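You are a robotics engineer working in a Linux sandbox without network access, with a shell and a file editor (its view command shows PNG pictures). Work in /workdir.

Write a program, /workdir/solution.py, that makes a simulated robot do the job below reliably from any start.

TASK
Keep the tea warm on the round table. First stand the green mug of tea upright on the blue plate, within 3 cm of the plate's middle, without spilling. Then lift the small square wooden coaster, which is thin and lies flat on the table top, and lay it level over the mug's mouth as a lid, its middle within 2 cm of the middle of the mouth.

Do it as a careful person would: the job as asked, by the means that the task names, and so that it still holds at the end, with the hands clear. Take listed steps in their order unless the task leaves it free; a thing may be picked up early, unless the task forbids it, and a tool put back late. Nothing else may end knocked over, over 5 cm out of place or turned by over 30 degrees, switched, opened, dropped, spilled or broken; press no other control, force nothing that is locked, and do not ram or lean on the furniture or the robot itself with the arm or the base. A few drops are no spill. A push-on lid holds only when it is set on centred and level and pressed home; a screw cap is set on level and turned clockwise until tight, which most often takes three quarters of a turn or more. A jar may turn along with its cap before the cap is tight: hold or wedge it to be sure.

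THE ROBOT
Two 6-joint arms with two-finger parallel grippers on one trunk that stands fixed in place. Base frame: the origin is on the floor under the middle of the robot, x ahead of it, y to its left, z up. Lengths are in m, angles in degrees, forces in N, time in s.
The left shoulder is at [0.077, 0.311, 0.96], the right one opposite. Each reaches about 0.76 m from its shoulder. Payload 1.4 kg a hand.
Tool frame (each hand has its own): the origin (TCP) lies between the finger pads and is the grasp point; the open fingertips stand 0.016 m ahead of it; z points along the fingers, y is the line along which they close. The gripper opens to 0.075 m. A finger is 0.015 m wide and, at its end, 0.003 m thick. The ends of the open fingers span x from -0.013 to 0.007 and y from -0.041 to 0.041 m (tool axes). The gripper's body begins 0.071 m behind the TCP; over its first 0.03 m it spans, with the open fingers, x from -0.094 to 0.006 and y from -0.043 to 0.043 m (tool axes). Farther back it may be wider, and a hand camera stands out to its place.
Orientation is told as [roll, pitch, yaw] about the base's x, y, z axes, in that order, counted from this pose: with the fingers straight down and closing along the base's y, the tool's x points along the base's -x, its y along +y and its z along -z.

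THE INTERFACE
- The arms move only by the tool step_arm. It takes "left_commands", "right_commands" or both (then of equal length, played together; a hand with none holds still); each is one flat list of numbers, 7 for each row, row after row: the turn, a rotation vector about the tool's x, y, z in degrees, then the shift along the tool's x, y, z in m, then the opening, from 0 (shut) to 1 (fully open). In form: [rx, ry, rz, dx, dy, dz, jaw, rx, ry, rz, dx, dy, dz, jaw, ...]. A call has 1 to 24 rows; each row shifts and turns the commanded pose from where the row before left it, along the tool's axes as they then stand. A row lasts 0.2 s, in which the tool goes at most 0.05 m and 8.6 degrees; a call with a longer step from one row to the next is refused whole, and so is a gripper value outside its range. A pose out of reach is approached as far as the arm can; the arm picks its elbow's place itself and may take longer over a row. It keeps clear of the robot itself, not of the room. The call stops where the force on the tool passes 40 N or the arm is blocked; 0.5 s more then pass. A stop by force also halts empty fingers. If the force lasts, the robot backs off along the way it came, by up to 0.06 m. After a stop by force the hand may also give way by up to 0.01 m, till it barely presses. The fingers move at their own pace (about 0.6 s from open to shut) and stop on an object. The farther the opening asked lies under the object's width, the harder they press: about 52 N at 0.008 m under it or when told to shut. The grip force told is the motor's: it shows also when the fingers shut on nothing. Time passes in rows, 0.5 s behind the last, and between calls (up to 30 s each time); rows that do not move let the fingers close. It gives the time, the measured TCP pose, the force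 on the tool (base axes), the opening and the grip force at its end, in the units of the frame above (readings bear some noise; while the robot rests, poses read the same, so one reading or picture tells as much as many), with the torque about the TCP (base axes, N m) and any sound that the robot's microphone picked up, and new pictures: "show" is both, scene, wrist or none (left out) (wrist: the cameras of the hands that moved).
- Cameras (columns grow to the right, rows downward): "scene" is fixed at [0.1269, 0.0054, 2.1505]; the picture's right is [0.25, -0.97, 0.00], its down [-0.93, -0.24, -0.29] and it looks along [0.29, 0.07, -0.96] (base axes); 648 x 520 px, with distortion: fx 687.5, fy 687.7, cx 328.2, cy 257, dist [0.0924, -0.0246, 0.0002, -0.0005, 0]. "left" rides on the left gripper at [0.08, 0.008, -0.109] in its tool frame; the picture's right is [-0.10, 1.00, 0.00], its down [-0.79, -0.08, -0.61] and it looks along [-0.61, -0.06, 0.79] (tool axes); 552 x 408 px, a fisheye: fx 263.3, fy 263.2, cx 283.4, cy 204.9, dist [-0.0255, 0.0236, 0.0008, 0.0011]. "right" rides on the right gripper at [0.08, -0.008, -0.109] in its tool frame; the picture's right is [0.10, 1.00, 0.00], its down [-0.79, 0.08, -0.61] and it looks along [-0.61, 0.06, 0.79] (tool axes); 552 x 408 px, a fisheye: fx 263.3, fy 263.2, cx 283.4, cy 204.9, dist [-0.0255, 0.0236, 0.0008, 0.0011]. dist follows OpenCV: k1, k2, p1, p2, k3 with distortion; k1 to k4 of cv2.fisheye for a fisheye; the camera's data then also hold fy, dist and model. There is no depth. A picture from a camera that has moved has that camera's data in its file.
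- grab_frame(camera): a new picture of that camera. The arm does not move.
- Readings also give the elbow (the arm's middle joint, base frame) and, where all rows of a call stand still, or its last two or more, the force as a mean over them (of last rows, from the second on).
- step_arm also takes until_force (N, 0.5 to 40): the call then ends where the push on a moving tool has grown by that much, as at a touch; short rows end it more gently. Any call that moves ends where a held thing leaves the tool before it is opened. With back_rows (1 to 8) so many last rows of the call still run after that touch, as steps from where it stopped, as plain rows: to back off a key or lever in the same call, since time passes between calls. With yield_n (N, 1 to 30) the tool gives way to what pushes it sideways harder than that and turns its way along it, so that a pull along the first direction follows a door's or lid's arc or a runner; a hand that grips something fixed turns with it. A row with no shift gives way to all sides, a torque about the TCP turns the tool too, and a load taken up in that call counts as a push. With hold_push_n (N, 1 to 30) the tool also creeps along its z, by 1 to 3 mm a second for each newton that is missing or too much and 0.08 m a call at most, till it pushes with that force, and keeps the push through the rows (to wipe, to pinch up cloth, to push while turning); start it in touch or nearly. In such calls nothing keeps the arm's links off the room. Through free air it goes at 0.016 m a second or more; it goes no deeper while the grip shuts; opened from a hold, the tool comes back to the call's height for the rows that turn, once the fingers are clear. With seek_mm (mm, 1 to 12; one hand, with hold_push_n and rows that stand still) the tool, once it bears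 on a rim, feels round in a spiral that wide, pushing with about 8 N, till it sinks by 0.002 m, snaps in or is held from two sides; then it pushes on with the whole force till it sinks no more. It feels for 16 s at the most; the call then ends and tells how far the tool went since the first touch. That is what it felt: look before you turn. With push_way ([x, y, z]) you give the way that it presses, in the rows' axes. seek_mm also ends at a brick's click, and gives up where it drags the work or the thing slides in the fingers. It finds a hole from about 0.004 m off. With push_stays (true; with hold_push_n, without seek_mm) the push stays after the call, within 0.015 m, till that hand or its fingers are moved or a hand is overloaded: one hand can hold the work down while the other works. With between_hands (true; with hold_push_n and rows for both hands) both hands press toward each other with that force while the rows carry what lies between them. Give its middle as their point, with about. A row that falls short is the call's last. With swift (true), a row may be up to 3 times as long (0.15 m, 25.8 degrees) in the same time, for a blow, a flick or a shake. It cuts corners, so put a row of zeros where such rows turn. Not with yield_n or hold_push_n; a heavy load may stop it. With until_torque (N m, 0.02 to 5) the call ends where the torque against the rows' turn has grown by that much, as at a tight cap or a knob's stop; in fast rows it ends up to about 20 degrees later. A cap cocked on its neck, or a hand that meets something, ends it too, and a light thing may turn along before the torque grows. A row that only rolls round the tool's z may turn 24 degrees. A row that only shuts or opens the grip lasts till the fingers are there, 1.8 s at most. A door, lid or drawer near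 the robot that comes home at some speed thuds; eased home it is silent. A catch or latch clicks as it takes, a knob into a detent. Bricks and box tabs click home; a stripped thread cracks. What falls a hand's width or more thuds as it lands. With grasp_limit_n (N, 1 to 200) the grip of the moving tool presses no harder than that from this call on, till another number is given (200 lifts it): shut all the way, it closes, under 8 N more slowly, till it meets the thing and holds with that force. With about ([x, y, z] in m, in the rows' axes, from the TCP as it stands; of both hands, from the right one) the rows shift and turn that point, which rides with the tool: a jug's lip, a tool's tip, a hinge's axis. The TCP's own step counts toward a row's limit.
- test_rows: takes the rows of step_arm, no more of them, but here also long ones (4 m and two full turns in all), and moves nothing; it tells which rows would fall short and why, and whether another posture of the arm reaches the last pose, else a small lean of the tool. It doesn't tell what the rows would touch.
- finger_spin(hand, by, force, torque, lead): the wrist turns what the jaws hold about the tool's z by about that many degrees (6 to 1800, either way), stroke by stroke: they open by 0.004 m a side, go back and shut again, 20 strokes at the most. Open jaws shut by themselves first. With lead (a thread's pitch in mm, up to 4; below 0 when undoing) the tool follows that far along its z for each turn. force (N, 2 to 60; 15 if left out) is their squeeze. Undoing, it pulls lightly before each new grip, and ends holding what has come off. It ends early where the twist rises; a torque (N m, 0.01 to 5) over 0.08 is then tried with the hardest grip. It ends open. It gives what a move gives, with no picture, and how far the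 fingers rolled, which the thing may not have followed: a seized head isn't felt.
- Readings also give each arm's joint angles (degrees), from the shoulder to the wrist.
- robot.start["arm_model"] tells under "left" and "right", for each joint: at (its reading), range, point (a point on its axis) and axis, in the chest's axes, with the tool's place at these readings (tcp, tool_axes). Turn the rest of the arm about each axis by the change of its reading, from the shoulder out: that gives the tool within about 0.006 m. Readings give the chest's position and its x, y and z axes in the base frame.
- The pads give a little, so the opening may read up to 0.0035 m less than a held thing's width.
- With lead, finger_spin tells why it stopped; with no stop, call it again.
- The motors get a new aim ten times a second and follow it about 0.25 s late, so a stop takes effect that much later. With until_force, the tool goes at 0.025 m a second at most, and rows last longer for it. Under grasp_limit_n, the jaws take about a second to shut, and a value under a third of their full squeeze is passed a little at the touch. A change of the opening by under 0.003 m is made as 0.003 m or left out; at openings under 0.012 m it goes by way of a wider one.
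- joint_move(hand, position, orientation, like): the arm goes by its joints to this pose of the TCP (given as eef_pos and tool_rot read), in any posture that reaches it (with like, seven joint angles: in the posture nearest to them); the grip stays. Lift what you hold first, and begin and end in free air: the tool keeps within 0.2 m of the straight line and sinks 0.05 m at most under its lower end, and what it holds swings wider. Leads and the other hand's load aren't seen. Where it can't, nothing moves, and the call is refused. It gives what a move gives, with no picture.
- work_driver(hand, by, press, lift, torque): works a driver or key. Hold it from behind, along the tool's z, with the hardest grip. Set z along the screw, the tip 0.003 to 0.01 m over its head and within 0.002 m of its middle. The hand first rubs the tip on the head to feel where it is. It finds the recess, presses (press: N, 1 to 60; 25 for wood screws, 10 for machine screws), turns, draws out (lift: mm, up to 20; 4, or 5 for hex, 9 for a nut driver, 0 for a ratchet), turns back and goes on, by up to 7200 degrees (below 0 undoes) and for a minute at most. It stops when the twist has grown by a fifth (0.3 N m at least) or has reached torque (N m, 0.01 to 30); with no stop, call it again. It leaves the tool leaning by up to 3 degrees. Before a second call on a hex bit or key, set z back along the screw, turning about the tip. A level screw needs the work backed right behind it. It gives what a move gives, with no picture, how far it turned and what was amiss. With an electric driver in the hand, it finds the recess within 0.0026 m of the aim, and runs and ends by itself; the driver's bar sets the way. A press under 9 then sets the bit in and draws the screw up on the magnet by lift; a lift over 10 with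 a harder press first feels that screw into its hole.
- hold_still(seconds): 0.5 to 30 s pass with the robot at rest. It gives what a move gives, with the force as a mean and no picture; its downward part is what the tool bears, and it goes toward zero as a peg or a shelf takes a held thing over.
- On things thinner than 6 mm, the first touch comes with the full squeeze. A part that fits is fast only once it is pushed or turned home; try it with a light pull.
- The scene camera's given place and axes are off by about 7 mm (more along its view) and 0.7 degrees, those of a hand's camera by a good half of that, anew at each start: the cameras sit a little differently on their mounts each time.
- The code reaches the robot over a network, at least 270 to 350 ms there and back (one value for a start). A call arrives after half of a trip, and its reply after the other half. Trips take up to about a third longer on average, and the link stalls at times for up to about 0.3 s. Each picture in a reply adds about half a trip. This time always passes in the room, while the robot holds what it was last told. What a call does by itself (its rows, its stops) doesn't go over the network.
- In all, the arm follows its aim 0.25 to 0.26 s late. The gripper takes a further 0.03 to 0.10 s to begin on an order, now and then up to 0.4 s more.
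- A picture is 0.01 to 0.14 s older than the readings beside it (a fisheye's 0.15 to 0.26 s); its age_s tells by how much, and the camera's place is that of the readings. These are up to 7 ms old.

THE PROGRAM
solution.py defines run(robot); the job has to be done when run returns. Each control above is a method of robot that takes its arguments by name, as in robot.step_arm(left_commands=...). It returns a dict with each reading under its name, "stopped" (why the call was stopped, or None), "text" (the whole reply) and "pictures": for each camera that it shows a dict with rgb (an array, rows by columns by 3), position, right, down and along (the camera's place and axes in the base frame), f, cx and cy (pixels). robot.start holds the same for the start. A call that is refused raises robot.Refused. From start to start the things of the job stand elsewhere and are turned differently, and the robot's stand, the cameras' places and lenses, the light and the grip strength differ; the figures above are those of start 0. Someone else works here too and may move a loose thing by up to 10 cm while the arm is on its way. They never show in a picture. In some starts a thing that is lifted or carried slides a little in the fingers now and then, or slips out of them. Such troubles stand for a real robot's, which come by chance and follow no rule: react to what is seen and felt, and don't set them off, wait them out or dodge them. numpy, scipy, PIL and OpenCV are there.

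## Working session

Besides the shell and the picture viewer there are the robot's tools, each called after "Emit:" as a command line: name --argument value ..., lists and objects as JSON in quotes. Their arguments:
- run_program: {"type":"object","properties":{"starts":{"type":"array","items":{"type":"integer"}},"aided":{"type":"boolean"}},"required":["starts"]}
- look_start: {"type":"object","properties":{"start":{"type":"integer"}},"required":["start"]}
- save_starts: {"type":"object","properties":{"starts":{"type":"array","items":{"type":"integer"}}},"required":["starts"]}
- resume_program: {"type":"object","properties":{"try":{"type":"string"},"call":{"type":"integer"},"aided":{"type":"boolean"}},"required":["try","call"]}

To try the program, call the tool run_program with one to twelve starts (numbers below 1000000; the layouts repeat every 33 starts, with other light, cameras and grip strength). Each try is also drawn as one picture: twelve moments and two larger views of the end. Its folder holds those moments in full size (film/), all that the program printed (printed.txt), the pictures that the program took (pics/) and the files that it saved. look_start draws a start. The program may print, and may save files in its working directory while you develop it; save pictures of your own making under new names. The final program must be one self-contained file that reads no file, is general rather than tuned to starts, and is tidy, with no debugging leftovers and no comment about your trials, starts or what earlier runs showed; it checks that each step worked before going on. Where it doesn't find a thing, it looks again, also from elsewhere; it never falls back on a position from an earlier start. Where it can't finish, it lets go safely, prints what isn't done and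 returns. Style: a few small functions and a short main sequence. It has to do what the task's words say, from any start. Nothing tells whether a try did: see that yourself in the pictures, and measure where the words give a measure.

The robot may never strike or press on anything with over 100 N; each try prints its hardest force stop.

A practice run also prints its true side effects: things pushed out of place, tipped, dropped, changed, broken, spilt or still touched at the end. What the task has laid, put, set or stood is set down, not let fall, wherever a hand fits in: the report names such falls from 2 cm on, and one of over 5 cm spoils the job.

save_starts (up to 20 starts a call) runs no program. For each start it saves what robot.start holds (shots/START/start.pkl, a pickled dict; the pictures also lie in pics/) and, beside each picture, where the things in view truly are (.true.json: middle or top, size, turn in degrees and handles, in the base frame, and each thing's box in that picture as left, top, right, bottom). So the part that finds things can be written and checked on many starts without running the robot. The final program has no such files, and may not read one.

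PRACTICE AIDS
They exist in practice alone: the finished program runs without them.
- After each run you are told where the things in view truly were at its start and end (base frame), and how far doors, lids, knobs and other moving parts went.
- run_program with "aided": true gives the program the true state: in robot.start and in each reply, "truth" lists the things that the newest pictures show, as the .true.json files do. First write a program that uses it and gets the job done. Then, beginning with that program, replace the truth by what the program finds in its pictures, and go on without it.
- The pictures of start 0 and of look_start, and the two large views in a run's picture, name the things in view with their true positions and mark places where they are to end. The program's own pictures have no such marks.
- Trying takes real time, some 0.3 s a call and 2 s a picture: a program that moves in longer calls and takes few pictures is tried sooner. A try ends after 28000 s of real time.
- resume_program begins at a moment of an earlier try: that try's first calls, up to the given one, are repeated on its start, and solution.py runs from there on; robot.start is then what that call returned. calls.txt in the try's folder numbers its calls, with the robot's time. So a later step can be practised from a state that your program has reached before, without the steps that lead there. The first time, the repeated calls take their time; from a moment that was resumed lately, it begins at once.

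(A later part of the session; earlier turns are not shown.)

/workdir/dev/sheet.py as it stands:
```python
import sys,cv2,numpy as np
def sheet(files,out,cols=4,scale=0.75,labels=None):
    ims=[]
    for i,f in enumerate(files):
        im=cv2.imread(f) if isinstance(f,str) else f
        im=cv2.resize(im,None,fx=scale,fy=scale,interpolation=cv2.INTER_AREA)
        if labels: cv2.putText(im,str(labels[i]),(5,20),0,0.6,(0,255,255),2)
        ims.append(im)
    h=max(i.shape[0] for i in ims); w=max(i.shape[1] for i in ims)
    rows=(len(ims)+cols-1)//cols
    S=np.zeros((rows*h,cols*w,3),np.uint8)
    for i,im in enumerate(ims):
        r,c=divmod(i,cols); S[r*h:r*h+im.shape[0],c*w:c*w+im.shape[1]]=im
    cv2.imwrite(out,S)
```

View /workdir/dev/s0.png

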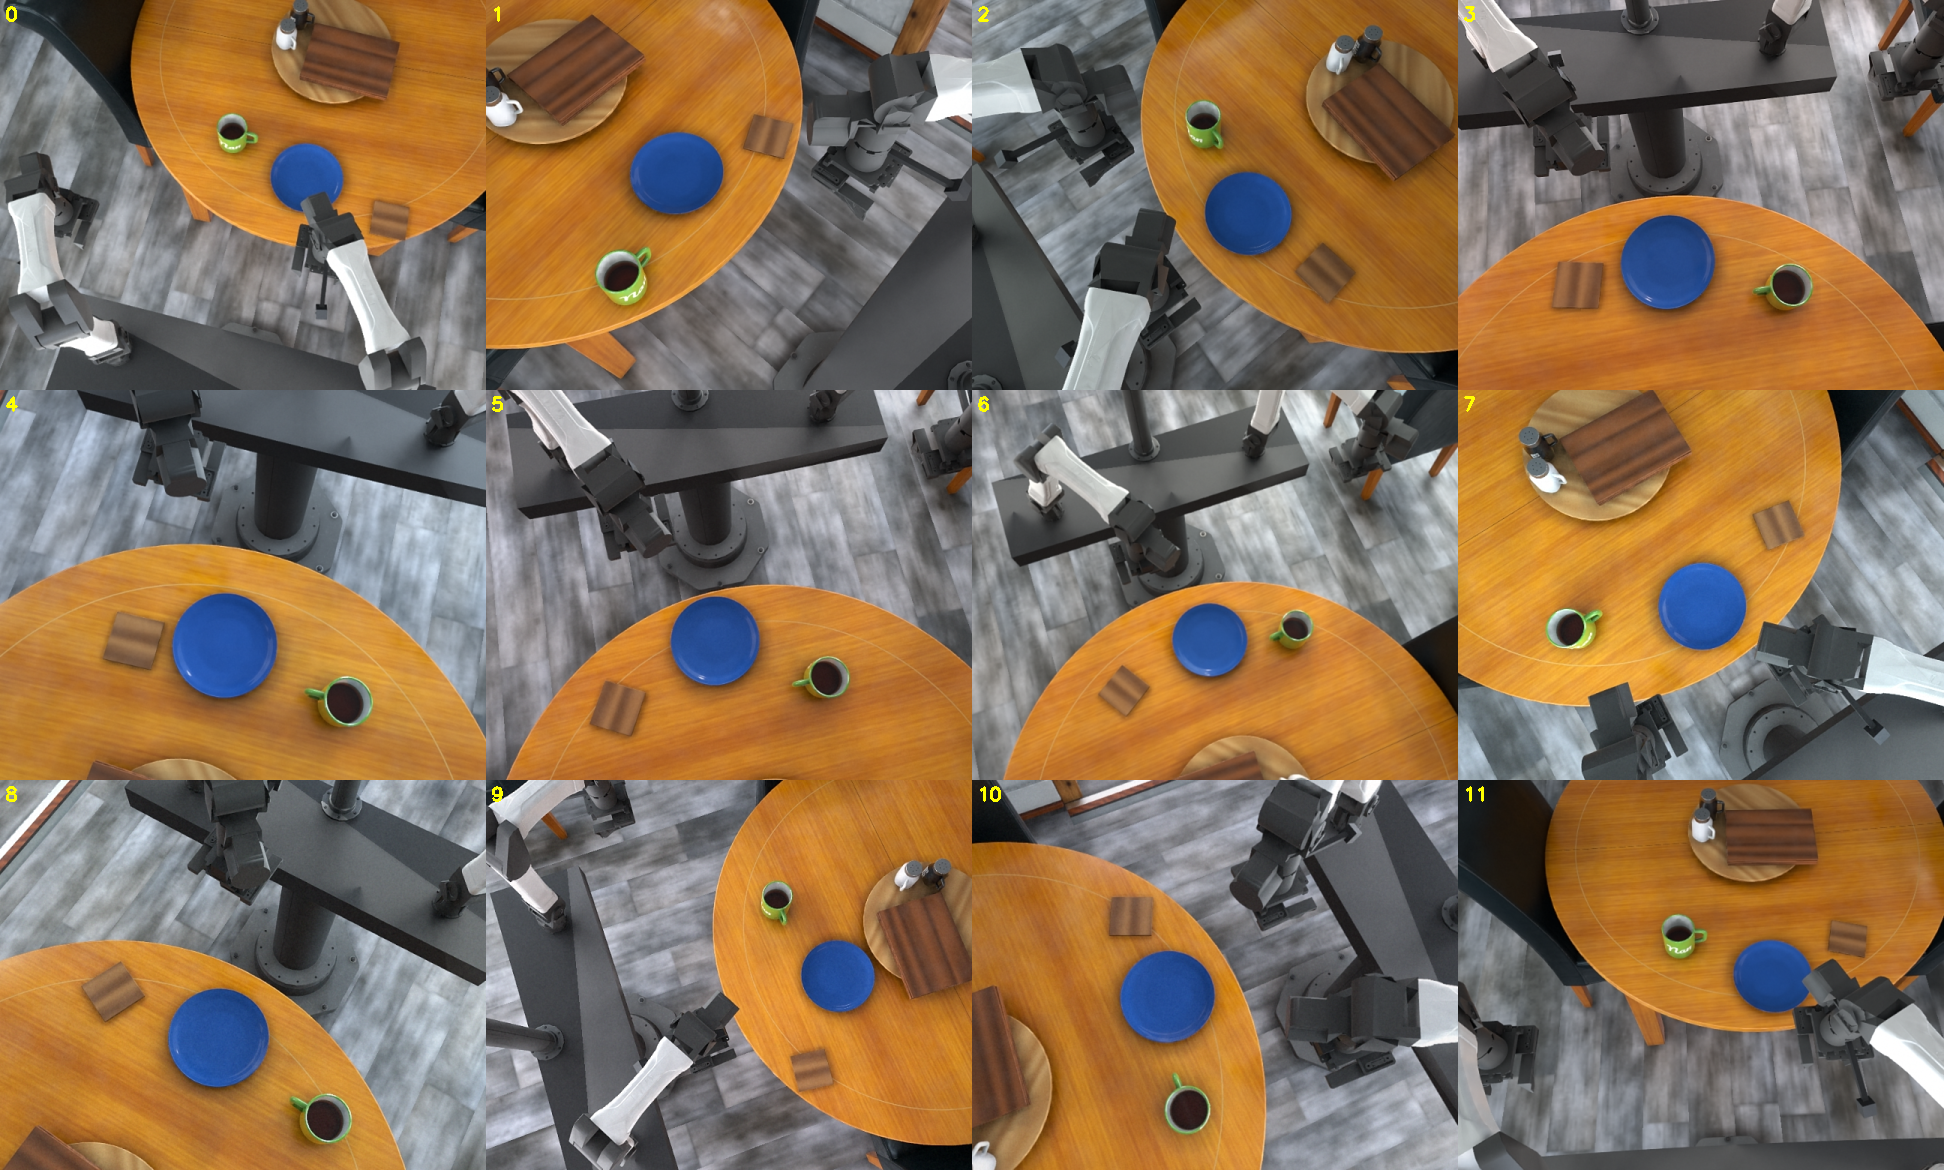

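View /workdir/dev/s1.png

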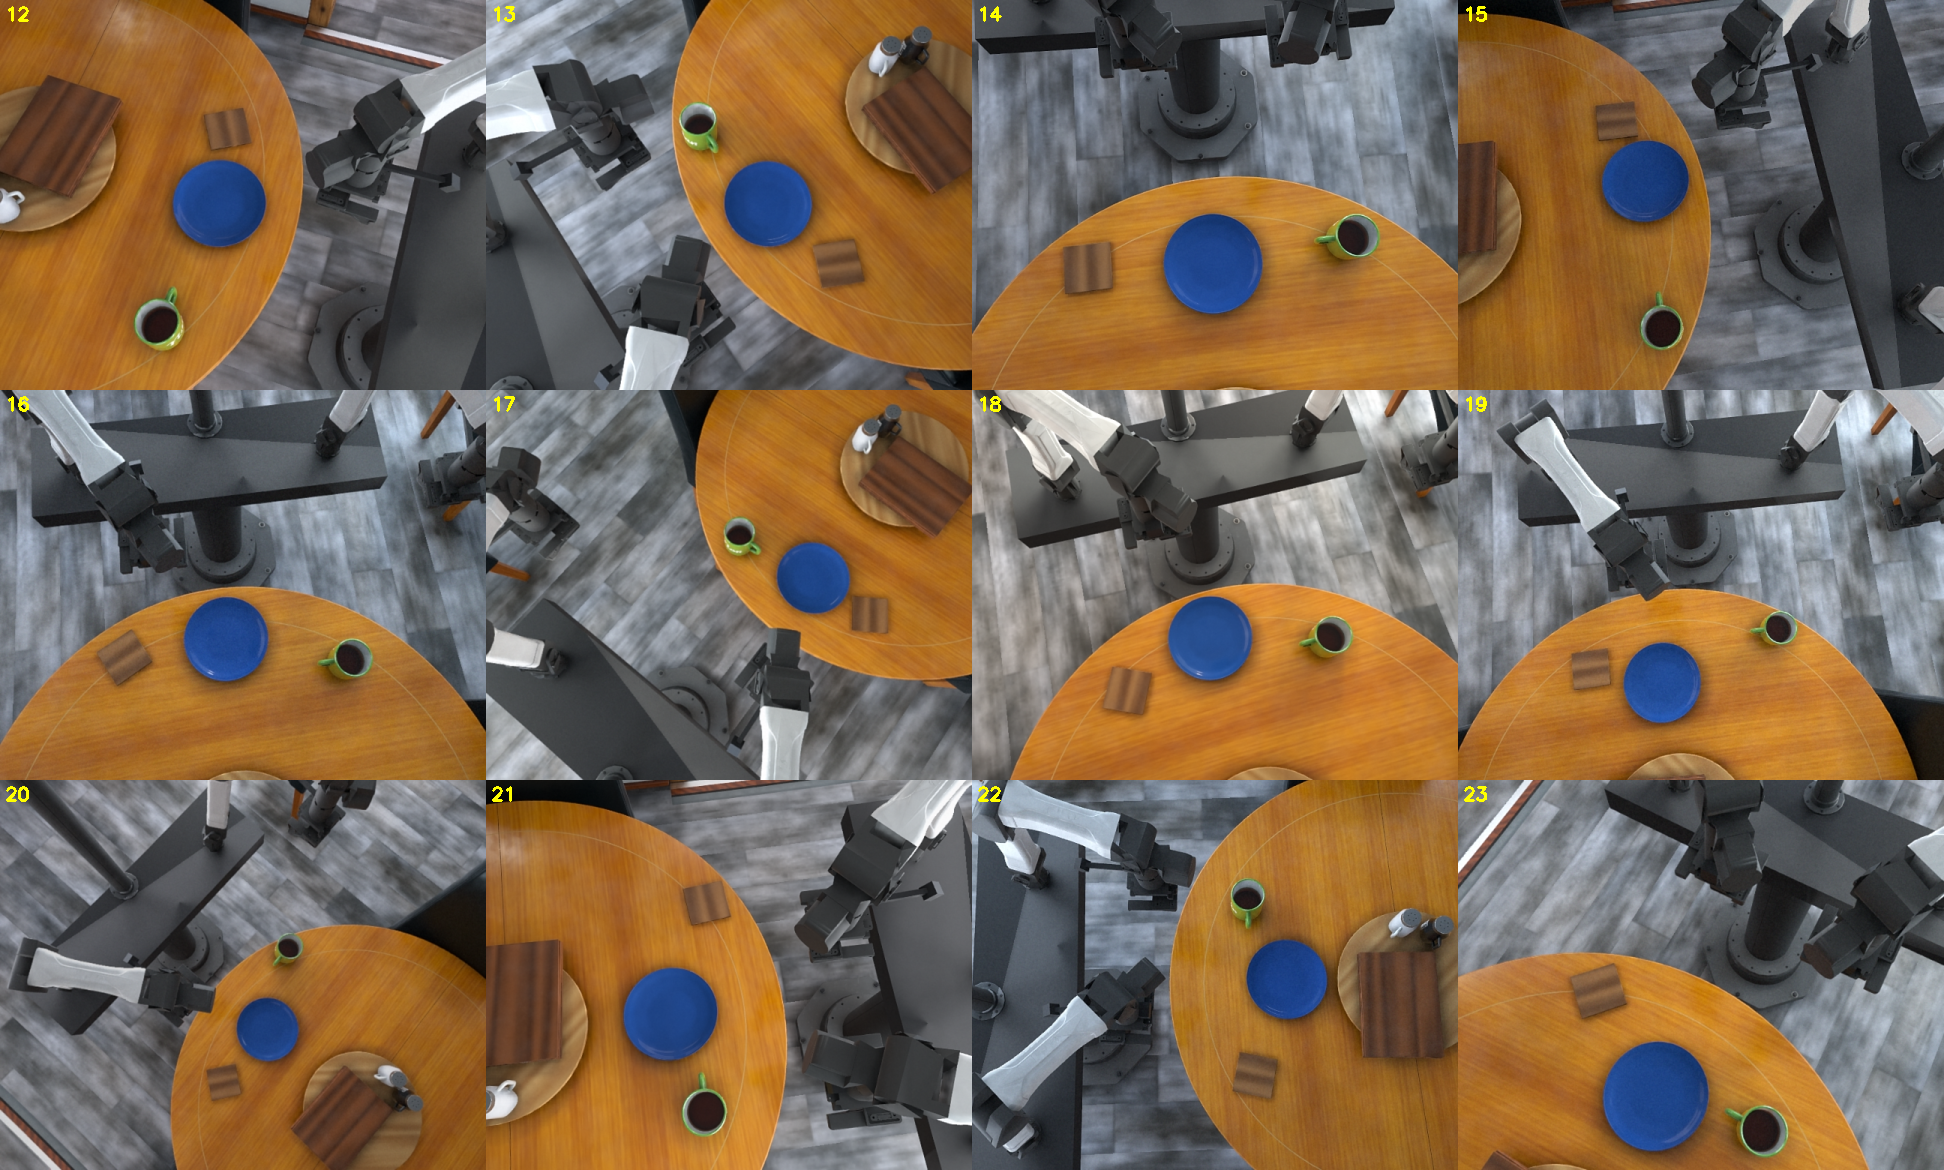

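View /workdir/dev/s2.png

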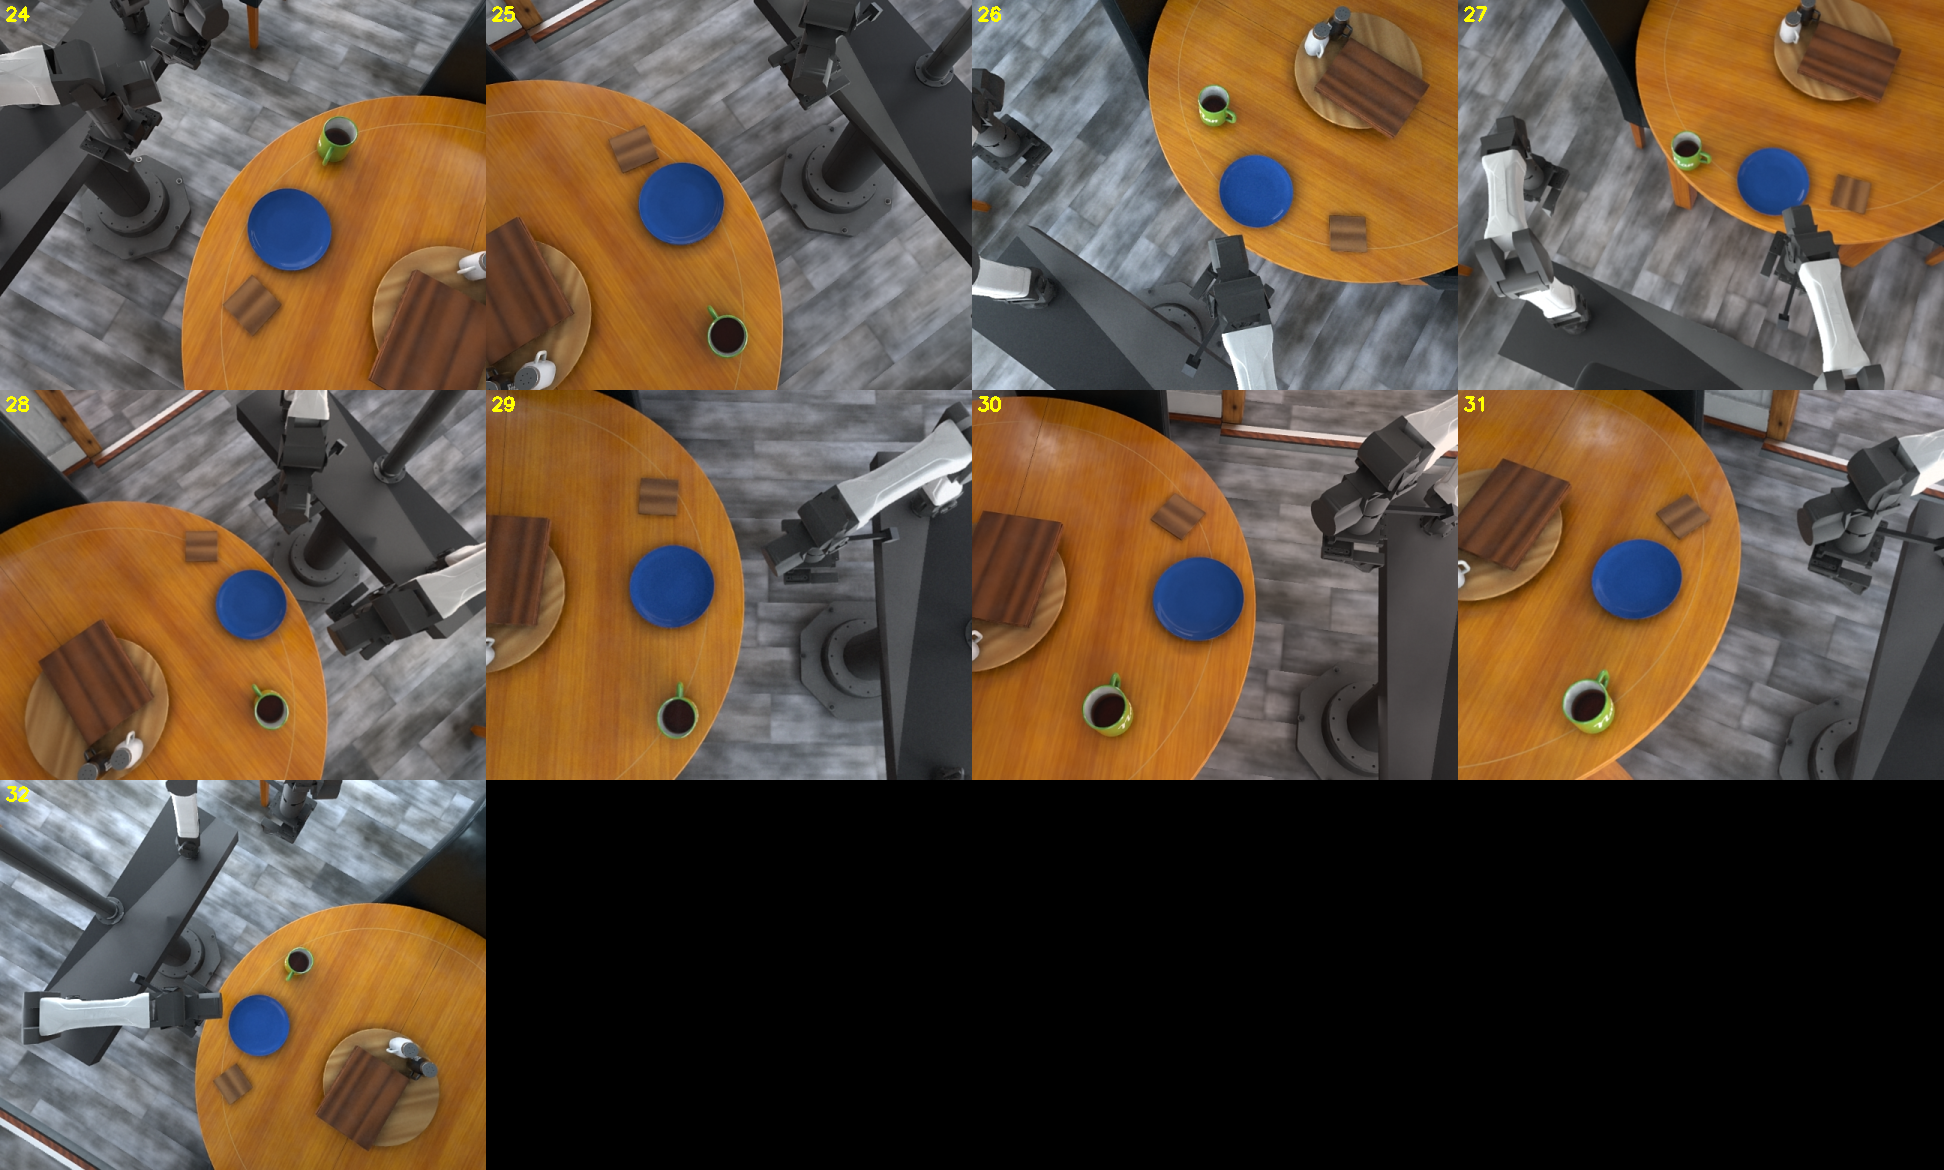

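```bash
cd /workdir; python3 -c "
import sys; sys.path.insert(0,'dev')
from sheet import *
import json
ims=[]
for i in [0,1,2,4,7,11,12,14,21,24,30,31]:
    t=json.load(open(f'shots/{i}/pics/000_scene.true.json'))['things']
    b=[x for x in t if x['name']=='green mug'][0]['box']
    im=cv2.imread(f'shots/{i}/pics/000_scene.png')
    cx,cy=(b[0]+b[2])//2,(b[1]+b[3])//2
    im=cv2.copyMakeBorder(im,60,60,60,60,0)
    ims.append(cv2.resize(im[cy+5:cy+115,cx+5:cx+115],None,fx=3.5,fy=3.5,interpolation=cv2.INTER_CUBIC))
sheet(ims,'dev/a.png',4,1)
"; cat shots/0/pics/000_right.true.json; cat shots/0/pics/000_left.true.json
```

```text
{"time_s": 0.0, "things": [{"name": "green mug", "centre": [0.674, 0.167, 0.826], "size": [0.116, 0.08, 0.092], "yaw": -90.0, "tilt": 0, "foot_top_z": [0.78, 0.872], "box": [412, 317, 426, 330]}, {"name": "waffle plate", "top": [0.61, -0.043, 0.786], "size": [0.117, 0.117], "yaw": -81.0}, {"name": "wooden coaster", "centre": [0.55, -0.285, 0.783], "size": [0.095, 0.095, 0.006], "yaw": -88.0, "tilt": 0, "foot_top_z": [0.78, 0.785], "box": [140, 200, 177, 230]}, {"name": "side plate", "centre": [0.61, -0.043, 0.79], "size": [0.2, 0.197, 0.02], "yaw": -81.0, "tilt": 0, "foot_top_z": [0.78, 0.8], "box": [246, 231, 351, 302]}]}{"time_s": 0.0, "things": [{"name": "green mug", "centre": [0.674, 0.167, 0.826], "size": [0.116, 0.08, 0.092], "yaw": -90.0, "tilt": 0, "foot_top_z": [0.78, 0.872]}, {"name": "waffle plate", "top": [0.61, -0.043, 0.786], "size": [0.117, 0.117], "yaw": -81.0}, {"name": "wooden coaster", "centre": [0.55, -0.285, 0.783], "size": [0.095, 0.095, 0.006], "yaw": -88.0, "tilt": 0, "foot_top_z": [0.78, 0.785], "box": [28, 248, 62, 277]}, {"name": "side plate", "centre": [0.61, -0.043, 0.79], "size": [0.2, 0.197, 0.02], "yaw": -81.0, "tilt":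 0, "foot_top_z": [0.78, 0.8], "box": [71, 257, 139, 311]}]}
```

View /workdir/dev/a.png

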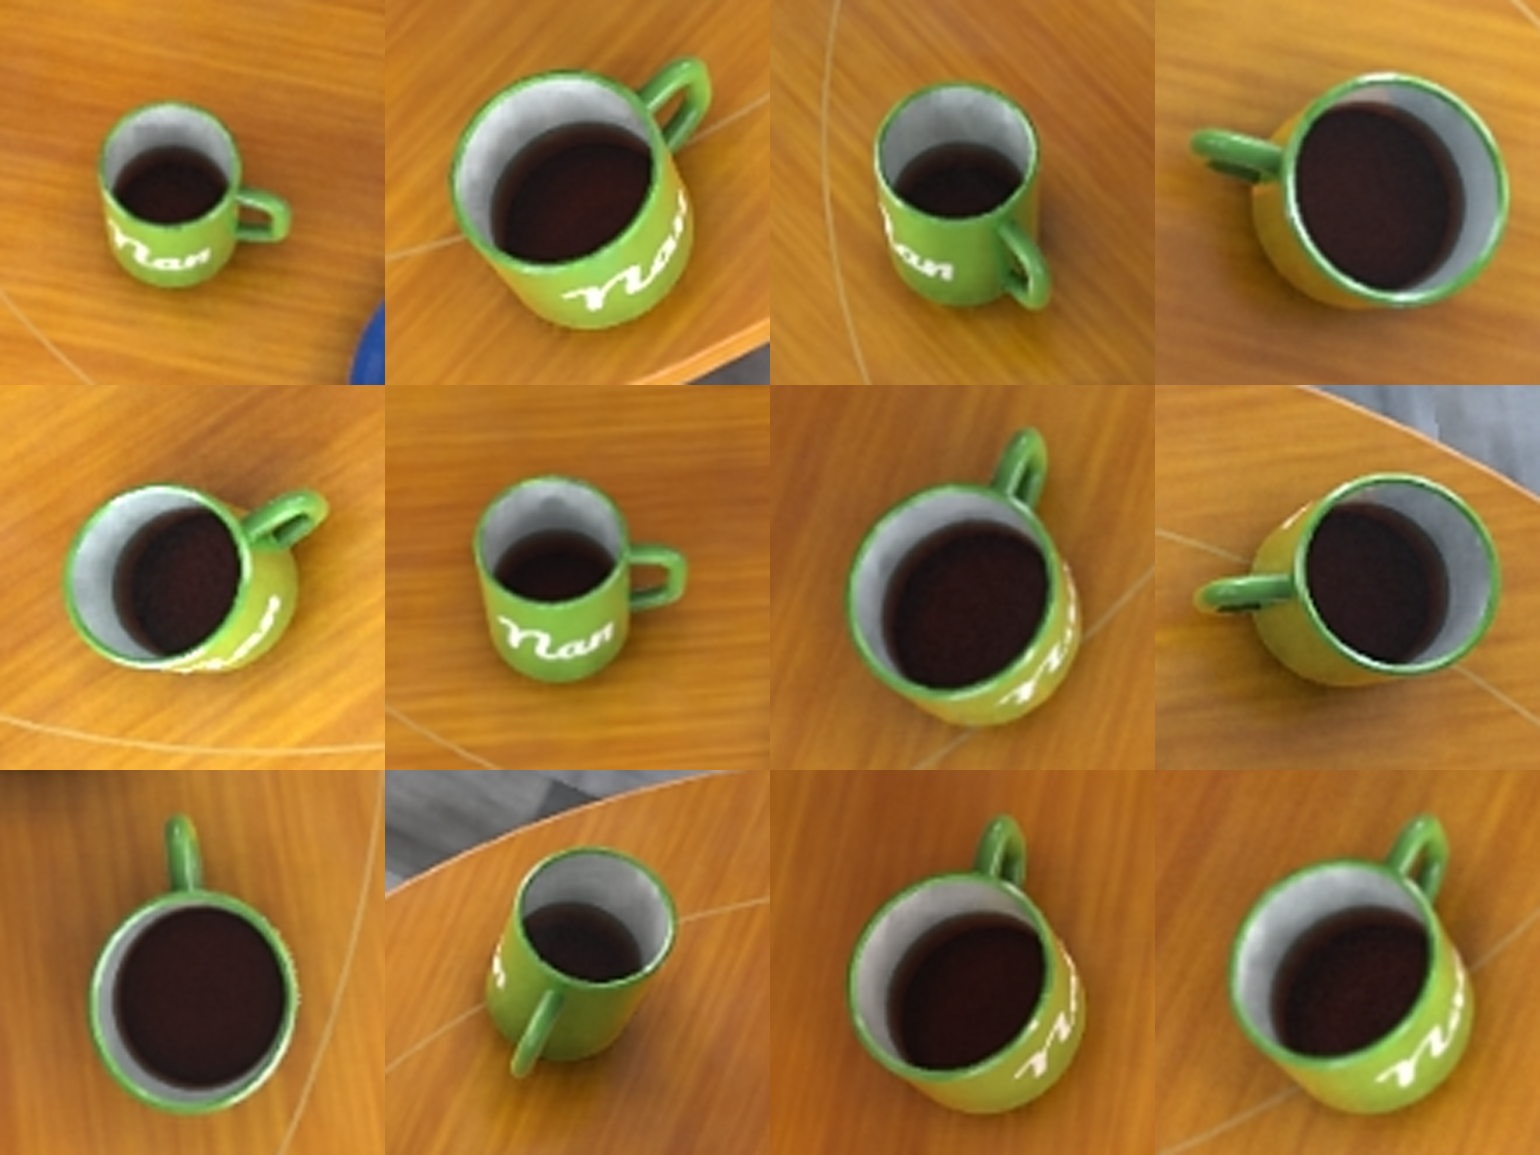

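```bash
cd /workdir; cat > dev/geo.py <<'E'
import numpy as np, cv2, pickle, json
from scipy.spatial.transform import Rotation as Rot
def cam_R(p): 
    R=np.array([p['right'],p['down'],p['along']],float).T
    u,_,v=np.linalg.svd(R); return u@v
def project(p,P,R=None,t=None):
    R=cam_R(p) if R is None else R; t=np.array(p['position']) if t is None else t
    q=(np.asarray(P,float)-t)@R
    d=p['dist']
    if p['model']=='fisheye':
        r=np.hypot(q[...,0],q[...,1])+1e-12; th=np.arctan2(r,q[...,2])
        s=th*(1+d[0]*th**2+d[1]*th**4+d[2]*th**6+d[3]*th**8)/r
        x,y=q[...,0]*s,q[...,1]*s
    else:
        a,b=q[...,0]/q[...,2],q[...,1]/q[...,2]; r2=a*a+b*b
        k=1+d[0]*r2+d[1]*r2**2+d[4]*r2**3
        x=a*k+2*d[2]*a*b+d[3]*(r2+2*a*a); y=b*k+d[2]*(r2+2*b*b)+2*d[3]*a*b
    return np.stack([p['f']*x+p['cx'],p['fy']*y+p['cy']],-1)
def topview(p,z,x0=0.2,x1=1.1,y0=-0.7,y1=0.5,res=0.002):
    X,Y=np.meshgrid(np.arange(x1,x0,-res),np.arange(y1,y0,-res),indexing='ij')
    uv=project(p,np.stack([X,Y,np.full_like(X,z)],-1)).astype(np.float32)
    return cv2.remap(p['rgb'],uv[...,0],uv[...,1],cv2.INTER_LINEAR),X,Y
def load(i):
    d=pickle.load(open(f'/workdir/shots/{i}/start.pkl','rb'))
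    t={x['name']:x for x in json.load(open(f'/workdir/shots/{i}/pics/000_scene.true.json'))['things']}
    return d,t
E
cat > dev/t1.py <<'E'
import sys; sys.path.insert(0,'dev')
from geo import *; from sheet import *
from scipy.optimize import least_squares
ims=[]
for i in range(33):
    d,t=load(i); p=d['pictures']['scene']
    im,X,Y=topview(p,0.78)
    hsv=cv2.cvtColor(im,cv2.COLOR_RGB2HSV)
    m=((hsv[...,1]>120)&(hsv[...,0]<30)).astype(np.uint8)
    valid=cv2.erode((im.sum(-1)>0).astype(np.uint8),np.ones((7,7)))
    cs,_=cv2.findContours(m,cv2.RETR_EXTERNAL,cv2.CHAIN_APPROX_NONE)
    c=max(cs,key=cv2.contourArea)[:,0]
    c=c[(valid[c[:,1],c[:,0]]>0)&(c[:,1]>3)&(c[:,0]>3)&(c[:,0]<m.shape[1]-4)]
    P=np.stack([X[c[:,1],c[:,0]],Y[c[:,1],c[:,0]]],1)
    r=least_squares(lambda v:np.hypot(*(P-v[:2]).T)-v[2],[1,-0.1,0.55],loss='cauchy',f_scale=0.003)
    b=(hsv[...,0]>100)&(hsv[...,0]<125)&(hsv[...,1]>150)&(hsv[...,2]>60)
    im2,_,_=topview(p,0.80); hsv=cv2.cvtColor(im2,cv2.COLOR_RGB2HSV)
    b=(hsv[...,0]>100)&(hsv[...,0]<125)&(hsv[...,1]>150)&(hsv[...,2]>60)
    pc=np.array([X[b].mean(),Y[b].mean()])
    co=np.array(t['wooden coaster']['centre'][:2])
    print(i,r.x.round(3),'edge x',round(r.x[0]-r.x[2],3),'inl',(abs(r.fun)<0.003).mean().round(2),'plate err',(pc-t['waffle plate']['top'][:2]).round(3),'r',np.sqrt(b.sum()*4e-6/np.pi).round(4),'coaster in',(r.x[2]-np.hypot(*(co-r.x[:2]))).round(3),'f',p['f'])
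    cv2.circle(im,(int((0.5-r.x[1])/0.002),int((1.1-r.x[0])/0.002)),int(r.x[2]/0.002),(255,0,255),1)
    ims.append(im[...,::-1].copy())
sheet([ims[i] for i in (0,6,9,20,22,28)],'dev/a.png',3,1)
E
python3 dev/t1.py
```

```text
0 [ 1.012 -0.018  0.589] edge x 0.423 inl 0.33 plate err [0.014 0.007] r 0.0917 coaster in 0.055 f 687.5
1 [1.03  0.027 0.598] edge x 0.431 inl 0.64 plate err [ 0.013 -0.006] r 0.0978 coaster in 0.06 f 687.5
2 [1.02  0.015 0.591] edge x 0.429 inl 0.77 plate err [ 0.008 -0.008] r 0.0984 coaster in 0.134 f 564.1
3 [ 0.957 -0.038  0.588] edge x 0.369 inl 0.95 plate err [-0.004 -0.014] r 0.0966 coaster in 0.151 f 614.7
4 [0.973 0.023 0.592] edge x 0.381 inl 0.72 plate err [ 0.009 -0.002] r 0.0993 coaster in 0.182 f 687.5
5 [ 1.036 -0.016  0.585] edge x 0.451 inl 0.95 plate err [0.026 0.009] r 0.0961 coaster in 0.099 f 627.8
6 [ 0.969 -0.106  0.584] edge x 0.385 inl 0.77 plate err [ 0.009 -0.029] r 0.0944 coaster in 0.17 f 687.5
7 [ 0.698 -0.015  0.343] edge x 0.356 inl 0.08 plate err [-0.013  0.008] r 0.0967 coaster in 0.087 f 582.8
8 [0.964 0.005 0.584] edge x 0.38 inl 0.65 plate err [ 0.006 -0.018] r 0.0975 coaster in 0.121 f 687.5
9 [ 1.013 -0.009  0.589] edge x 0.424 inl 0.74 plate err [-0.     0.016] r 0.0974 coaster in 0.064 f 687.5
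10 [ 1.003 -0.071  0.584] edge x 0.419 inl 0.79 plate err [-0.007 -0.002] r 0.0962 coaster in 0.094 f 593.9
11 [ 0.995 -0.063  0.585] edge x 0.409 inl 0.37 plate err [-0.007  0.009] r 0.0955 coaster in 0.167 f 577.7
12 [ 0.977 -0.007  0.601] edge x 0.376 inl 0.83 plate err [0.005 0.009] r 0.0986 coaster in 0.152 f 687.5
13 [0.985 0.013 0.575] edge x 0.409 inl 0.63 plate err [-0.016 -0.011] r 0.0959 coaster in 0.177 f 582.4
14 [1.04  0.023 0.582] edge x 0.458 inl 1.0 plate err [-0.016  0.002] r 0.098 coaster in 0.101 f 633.5
15 [ 1.029 -0.023  0.593] edge x 0.436 inl 0.75 plate err [ 0.011 -0.002] r 0.0973 coaster in 0.12 f 638.0
16 [ 0.953 -0.027  0.583] edge x 0.369 inl 0.9 plate err [-0.005 -0.001] r 0.0972 coaster in 0.087 f 575.4
17 [ 1.051 -0.077  0.592] edge x 0.459 inl 0.68 plate err [-0.012 -0.003] r 0.0965 coaster in 0.17 f 524.8
18 [ 0.973 -0.006  0.582] edge x 0.392 inl 1.0 plate err [0.016 0.017] r 0.0945 coaster in 0.097 f 586.7
19 [ 0.966 -0.075  0.585] edge x 0.38 inl 0.66 plate err [ 0.004 -0.002] r 0.0968 coaster in 0.134 f 522.8
20 [ 0.958 -0.039  0.591] edge x 0.367 inl 0.51 plate err [-0.005 -0.015] r 0.0973 coaster in 0.173 f 428.6
21 [ 0.957 -0.014  0.588] edge x 0.369 inl 0.71 plate err [-0.005  0.009] r 0.0972 coaster in 0.07 f 564.8
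22 [ 0.716 -0.026  0.337] edge x 0.379 inl 0.08 plate err [ 0.008 -0.006] r 0.0984 coaster in 0.12 f 687.5
23 [ 1.012 -0.021  0.577] edge x 0.436 inl 0.97 plate err [0.011 0.002] r 0.0971 coaster in 0.071 f 604.3
24 [ 1.062 -0.025  0.589] edge x 0.472 inl 0.87 plate err [-0.001  0.006] r 0.097 coaster in 0.154 f 530.8
25 [ 1.068 -0.084  0.583] edge x 0.485 inl 0.84 plate err [ 0.009 -0.01 ] r 0.0961 coaster in 0.114 f 613.7
26 [1.013 0.007 0.592] edge x 0.421 inl 0.53 plate err [0.001 0.03 ] r 0.0987 coaster in 0.111 f 520.8
27 [ 1.06  -0.035  0.585] edge x 0.474 inl 0.31 plate err [ 0.01  -0.011] r 0.0955 coaster in 0.138 f 687.5
28 [0.965 0.017 0.587] edge x 0.377 inl 0.65 plate err [ 0.004 -0.004] r 0.0957 coaster in 0.083 f 443.8
29 [ 1.081 -0.06   0.592] edge x 0.49 inl 0.91 plate err [0.017 0.009] r 0.0976 coaster in 0.11 f 630.3
30 [ 1.018 -0.023  0.595] edge x 0.423 inl 0.93 plate err [-0.002 -0.008] r 0.0954 coaster in 0.127 f 687.5
31 [ 1.089 -0.028  0.616] edge x 0.473 inl 0.87 plate err [ 0.003 -0.014] r 0.0983 coaster in 0.137 f 683.5
32 [ 0.964 -0.011  0.584] edge x 0.38 inl 0.4 plate err [0.005 0.009] r 0.0968 coaster in 0.111 f 425.8
```

View /workdir/dev/a.png

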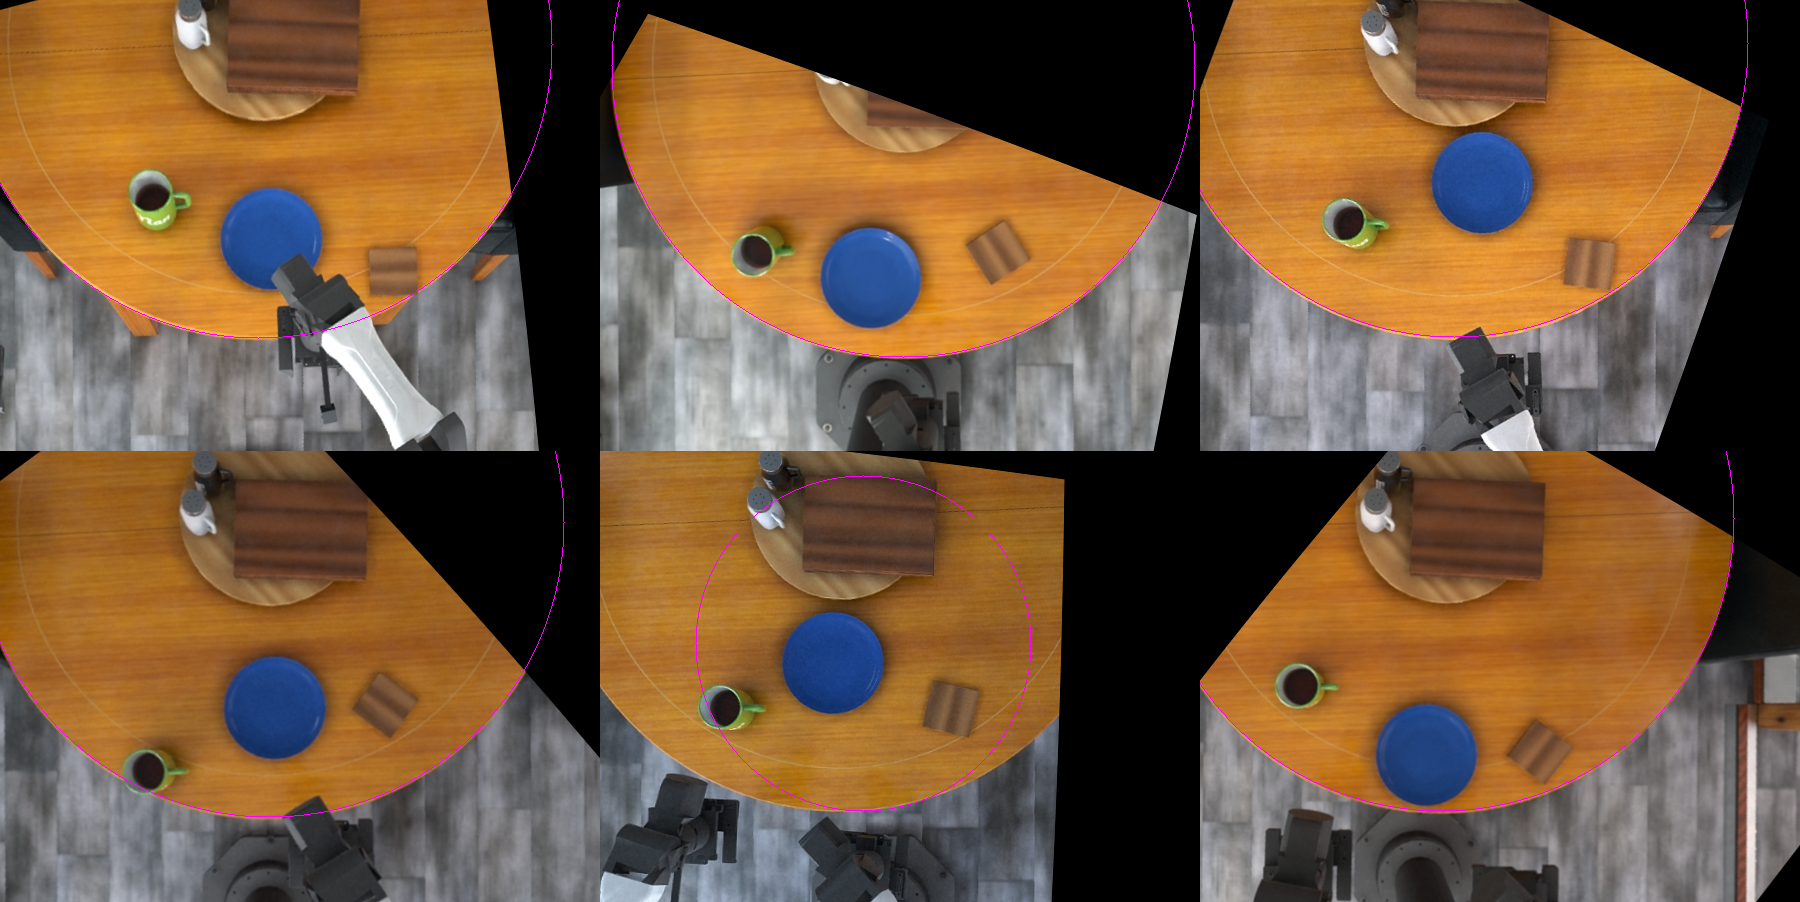

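```bash
cd /workdir; cat > dev/kin.py <<'E'
import numpy as np
from scipy.spatial.transform import Rotation as Rot
DOWN=np.diag([-1.,1,-1])
def rot_of(rpy): return Rot.from_euler('xyz',rpy,degrees=True).as_matrix()@DOWN
def rpy_of(R): return Rot.from_matrix(R@DOWN).as_euler('xyz',degrees=True)
J=[0,1,3,4,5,6]
class Arm:
    def __init__(s,start,side):
        m=start['arm_model'][side]; s.chest=np.array(start['chest position'])
        s.at=np.array(m['at'])[J]; s.axis=np.array(m['axis'])[J]; s.axis/=np.linalg.norm(s.axis,axis=1)[:,None]
        s.pt=np.array(m['point'])[J]+s.chest; s.rng=np.array(m['range'])[J]
        s.tcp=np.array(m['tcp'])+s.chest; s.R=np.array(m['tool_axes']).T
    def fk(s,q,full=False):
        R=np.eye(3); t=np.zeros(3); ax=[];pt=[]
        for a,p,d in zip(s.axis,s.pt,np.radians(q-s.at)):
            ax.append(R@a); pt.append(R@p+t)
            r=Rot.from_rotvec(a*d).as_matrix()
            t=t+R@(p-r@p); R=R@r
        if full: return R@s.tcp+t,R@s.R,np.array(ax),np.array(pt)
        return R@s.tcp+t,R@s.R
E
cat > dev/t2.py <<'E'
import sys; sys.path.insert(0,'dev')
from geo import *; from kin import *
np.set_printoptions(precision=4,suppress=True)
for i in (0,1,9):
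  d,t=load(i)
  for side in ('left','right'):
    a=Arm(d,side)
    p,R,ax,pt=a.fk(np.array([0,0,90,0,90,0.]),True)
    print(i,side,p,R.T.ravel()); 
    if i==0: print(np.c_[ax,pt])
    print(abs(rot_of(d[side+'_tool_rot'])-a.R).max())
E
python3 dev/t2.py
```

```text
0 left [0.5653 0.3    1.2401] [ 0.      0.     -1.     -0.0001  1.      0.      1.      0.0002  0.0001]
[[ 0.      0.     -1.      0.06    0.2999  0.9191]
 [-0.0001  1.      0.      0.08    0.2999  0.96  ]
 [-0.0001  1.     -0.      0.08    0.2999  1.224 ]
 [-0.0001  1.     -0.      0.325   0.2998  1.2841]
 [-0.      0.      1.      0.399   0.2999  1.3235]
 [-1.     -0.0002 -0.0001  0.4343  0.2999  1.284 ]]
0.00047212652908420485
0 right [ 0.5653 -0.3001  1.2399] [-0.0001 -0.     -1.     -0.0001  1.0001  0.      1.      0.0001 -0.0001]
[[ 0.      0.      1.      0.06   -0.3001  0.9191]
 [-0.0001  1.      0.      0.08   -0.3001  0.96  ]
 [-0.0001  1.      0.      0.08   -0.3     1.224 ]
 [-0.0001  1.      0.      0.325  -0.3001  1.284 ]
 [-0.     -0.     -1.      0.399  -0.3     1.3235]
 [ 1.      0.0001 -0.0001  0.4343 -0.3001  1.284 ]]
0.0006
1 left [0.565  0.3001 1.2401] [-0.      0.0001 -1.     -0.0001  1.      0.      1.      0.0001 -0.0001]
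0.001
1 right [ 0.565  -0.2999  1.2402] [ 0.     -0.     -1.      0.0001  1.     -0.      1.     -0.0001  0.    ]
0.0009121845916277519
9 left [0.5654 0.3    1.24  ] [ 0.0001 -0.     -1.     -0.      1.      0.      1.      0.      0.0001]
0.00035467163410169106
9 right [ 0.5653 -0.2999  1.2401] [ 0.0001 -0.     -1.      0.      1.     -0.      1.     -0.      0.0001]
0.0005458214023331654
```

```bash
cd /workdir; cat >> dev/kin.py <<'E'
LO=np.array([-148,-88,2,-88,2,-118.]); HI=np.array([173,118,175,88,178,118.])
def ik(side,p,R):
    """joint angles (as read) and slack of reach (m)"""
    sg=1 if side=='left' else -1
    w=p-0.1663*R[:,2]-0.044*R[:,0]-np.array([0.06,0.3*sg,0.96])
    az=np.arctan2(w[1],w[0]); e=np.array([np.cos(az),np.sin(az),0]); n=np.array([-np.sin(az),np.cos(az),0])
    z=R[:,2]; yaw=np.arcsin(np.clip(z@n,-1,1)); dip=np.arctan2(-z[2],z@e)
    r=np.hypot(w[0],w[1])-0.02-0.074*np.cos(dip); h=w[2]+0.074*np.sin(dip)
    L1,L2,off=0.264,np.hypot(0.245,0.06),np.arctan2(0.06,0.245)
    d=np.hypot(r,h); slack=L1+L2-d; d=min(d,L1+L2-1e-6)
    a1=np.arccos(np.clip((L1**2+d*d-L2**2)/(2*L1*d),-1,1)); a2=np.arccos(np.clip((L2**2+d*d-L1**2)/(2*L2*d),-1,1))
    ch=np.arctan2(h,r); up=ch+a1; fore=-(ch-a2)+off
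    q2=np.pi/2-up; q3=fore+np.pi/2-q2; q4=dip-fore
    x0=-np.sin(dip)*e-np.cos(dip)*np.array([0,0,1]); y0=np.cross(z,x0)
    roll=np.arctan2(R[:,0]@y0,R[:,0]@x0)
    q=np.degrees([-sg*az,q2,q3,q4,np.pi/2+sg*yaw,-sg*roll])
    return q,slack
def margin(side,p,R):
    q,s=ik(side,p,R); return min((q-LO).min(),(HI-q).min()),s
def tool(head,dip,roll=0):
    """z points along heading (deg), dip below horizontal; roll 0 = camera underneath"""
    h,d=np.radians([head,dip])
    z=np.array([np.cos(h)*np.cos(d),np.sin(h)*np.cos(d),-np.sin(d)])
    y=np.array([-np.sin(h),np.cos(h),0]); x=np.cross(y,z)
    return np.array([x,y,z]).T@Rot.from_euler('z',roll,degrees=True).as_matrix()
E
cat > dev/t2.py <<'E'
import sys; sys.path.insert(0,'dev')
from geo import *; from kin import *
np.set_printoptions(precision=3,suppress=True,linewidth=200)
d,t=load(0)
for side in ('left','right'):
    a=Arm(d,side); q=np.array([20,40,70,-20,60,50.]); print(ik(side,*a.fk(q)))
# mug: min dip with slack>0.01
for i in range(33):
    d,t=load(i)
    m=np.array(t['green mug']['centre'])+[0,0.018,0]; m[2]=0.862
    pl=np.array(t['waffle plate']['top']); pl[2]=0.89
    out=[]
    for side,sg in (('left',1),('right',-1)):
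      row=[]
      for c in (m,pl):
        best=None
        for dip in range(90,-1,-1):
            head=np.degrees(np.arctan2(c[1]-0.3*sg,c[0]-0.06))
            R=tool(head,dip); p=c+R[:,1]*0.038*sg
            mg,s=margin(side,p,R)
            if s>0.012: best=dip;break
        row.append(best)
      out.append(row)
    print(i,m[:2],pl[:2],out)
E
python3 dev/t2.py
```

```text
(array([ 20.007,  40.027,  69.957, -19.988,  60.016,  50.001]), np.float64(0.060809498078449375))
(array([ 19.996,  40.001,  70.008, -20.004,  59.994,  49.997]), np.float64(0.06091719681867269))
0 [0.674 0.185] [ 0.61  -0.043] [[51, 44], [None, 53]]
1 [0.537 0.248] [0.63  0.005] [[84, 45], [22, 44]]
2 [0.625 0.222] [ 0.577 -0.009] [[63, 54], [None, 56]]
3 [0.616 0.239] [0.525 0.003] [[66, 65], [None, 65]]
4 [0.626 0.234] [ 0.577 -0.002] [[63, 55], [None, 55]]
5 [0.67  0.157] [ 0.538 -0.058] [[50, 55], [None, 69]]
6 [0.6   0.205] [ 0.539 -0.011] [[68, 61], [17, 64]]
7 [0.622 0.284] [0.516 0.016] [[65, 69], [None, 65]]
8 [0.565 0.283] [0.526 0.031] [[78, 69], [None, 61]]
9 [0.642 0.168] [ 0.73  -0.082] [[57, None], [13, 29]]
10 [0.621 0.126] [ 0.574 -0.106] [[59, 42], [30, 66]]
11 [0.662 0.133] [ 0.557 -0.102] [[51, 46], [16, 69]]
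12 [0.561 0.226] [ 0.546 -0.056] [[78, 54], [22, 67]]
13 [0.55  0.271] [0.578 0.038] [[82, 59], [9, 51]]
14 [0.63  0.288] [0.654 0.011] [[63, 41], [None, 38]]
15 [0.56  0.261] [ 0.559 -0.074] [[79, 49], [10, 66]]
16 [0.592 0.258] [ 0.502 -0.013] [[72, 68], [None, 71]]
17 [0.607 0.156] [ 0.65 -0.07] [[64, 31], [27, 47]]
18 [0.562 0.218] [ 0.491 -0.047] [[77, 65], [24, 77]]
19 [0.511 0.213] [ 0.616 -0.098] [[89, 34], [36, 57]]
20 [0.471 0.203] [ 0.591 -0.034] [[90, 49], [45, 56]]
21 [0.565 0.184] [ 0.617 -0.024] [[75, 44], [31, 50]]
22 [0.575 0.236] [0.666 0.038] [[75, 41], [15, 32]]
23 [0.637 0.188] [ 0.672 -0.013] [[59, 33], [6, 37]]
24 [0.663 0.255] [0.657 0.005] [[56, 39], [None, 38]]
25 [0.697 0.218] [ 0.618 -0.087] [[47, 36], [None, 55]]
26 [0.688 0.241] [0.562 0.018] [[49, 60], [None, 56]]
27 [0.58  0.238] [ 0.601 -0.013] [[74, 49], [12, 52]]
28 [0.622 0.297] [0.491 0.054] [[65, 78], [None, 64]]
29 [0.613 0.185] [ 0.644 -0.11 ] [[65, 26], [18, 52]]
30 [0.684 0.19 ] [ 0.553 -0.082] [[49, 49], [None, 68]]
31 [0.648 0.25 ] [ 0.691 -0.048] [[59, 23], [None, 36]]
32 [0.548 0.175] [ 0.545 -0.067] [[79, 53], [37, 69]]
```

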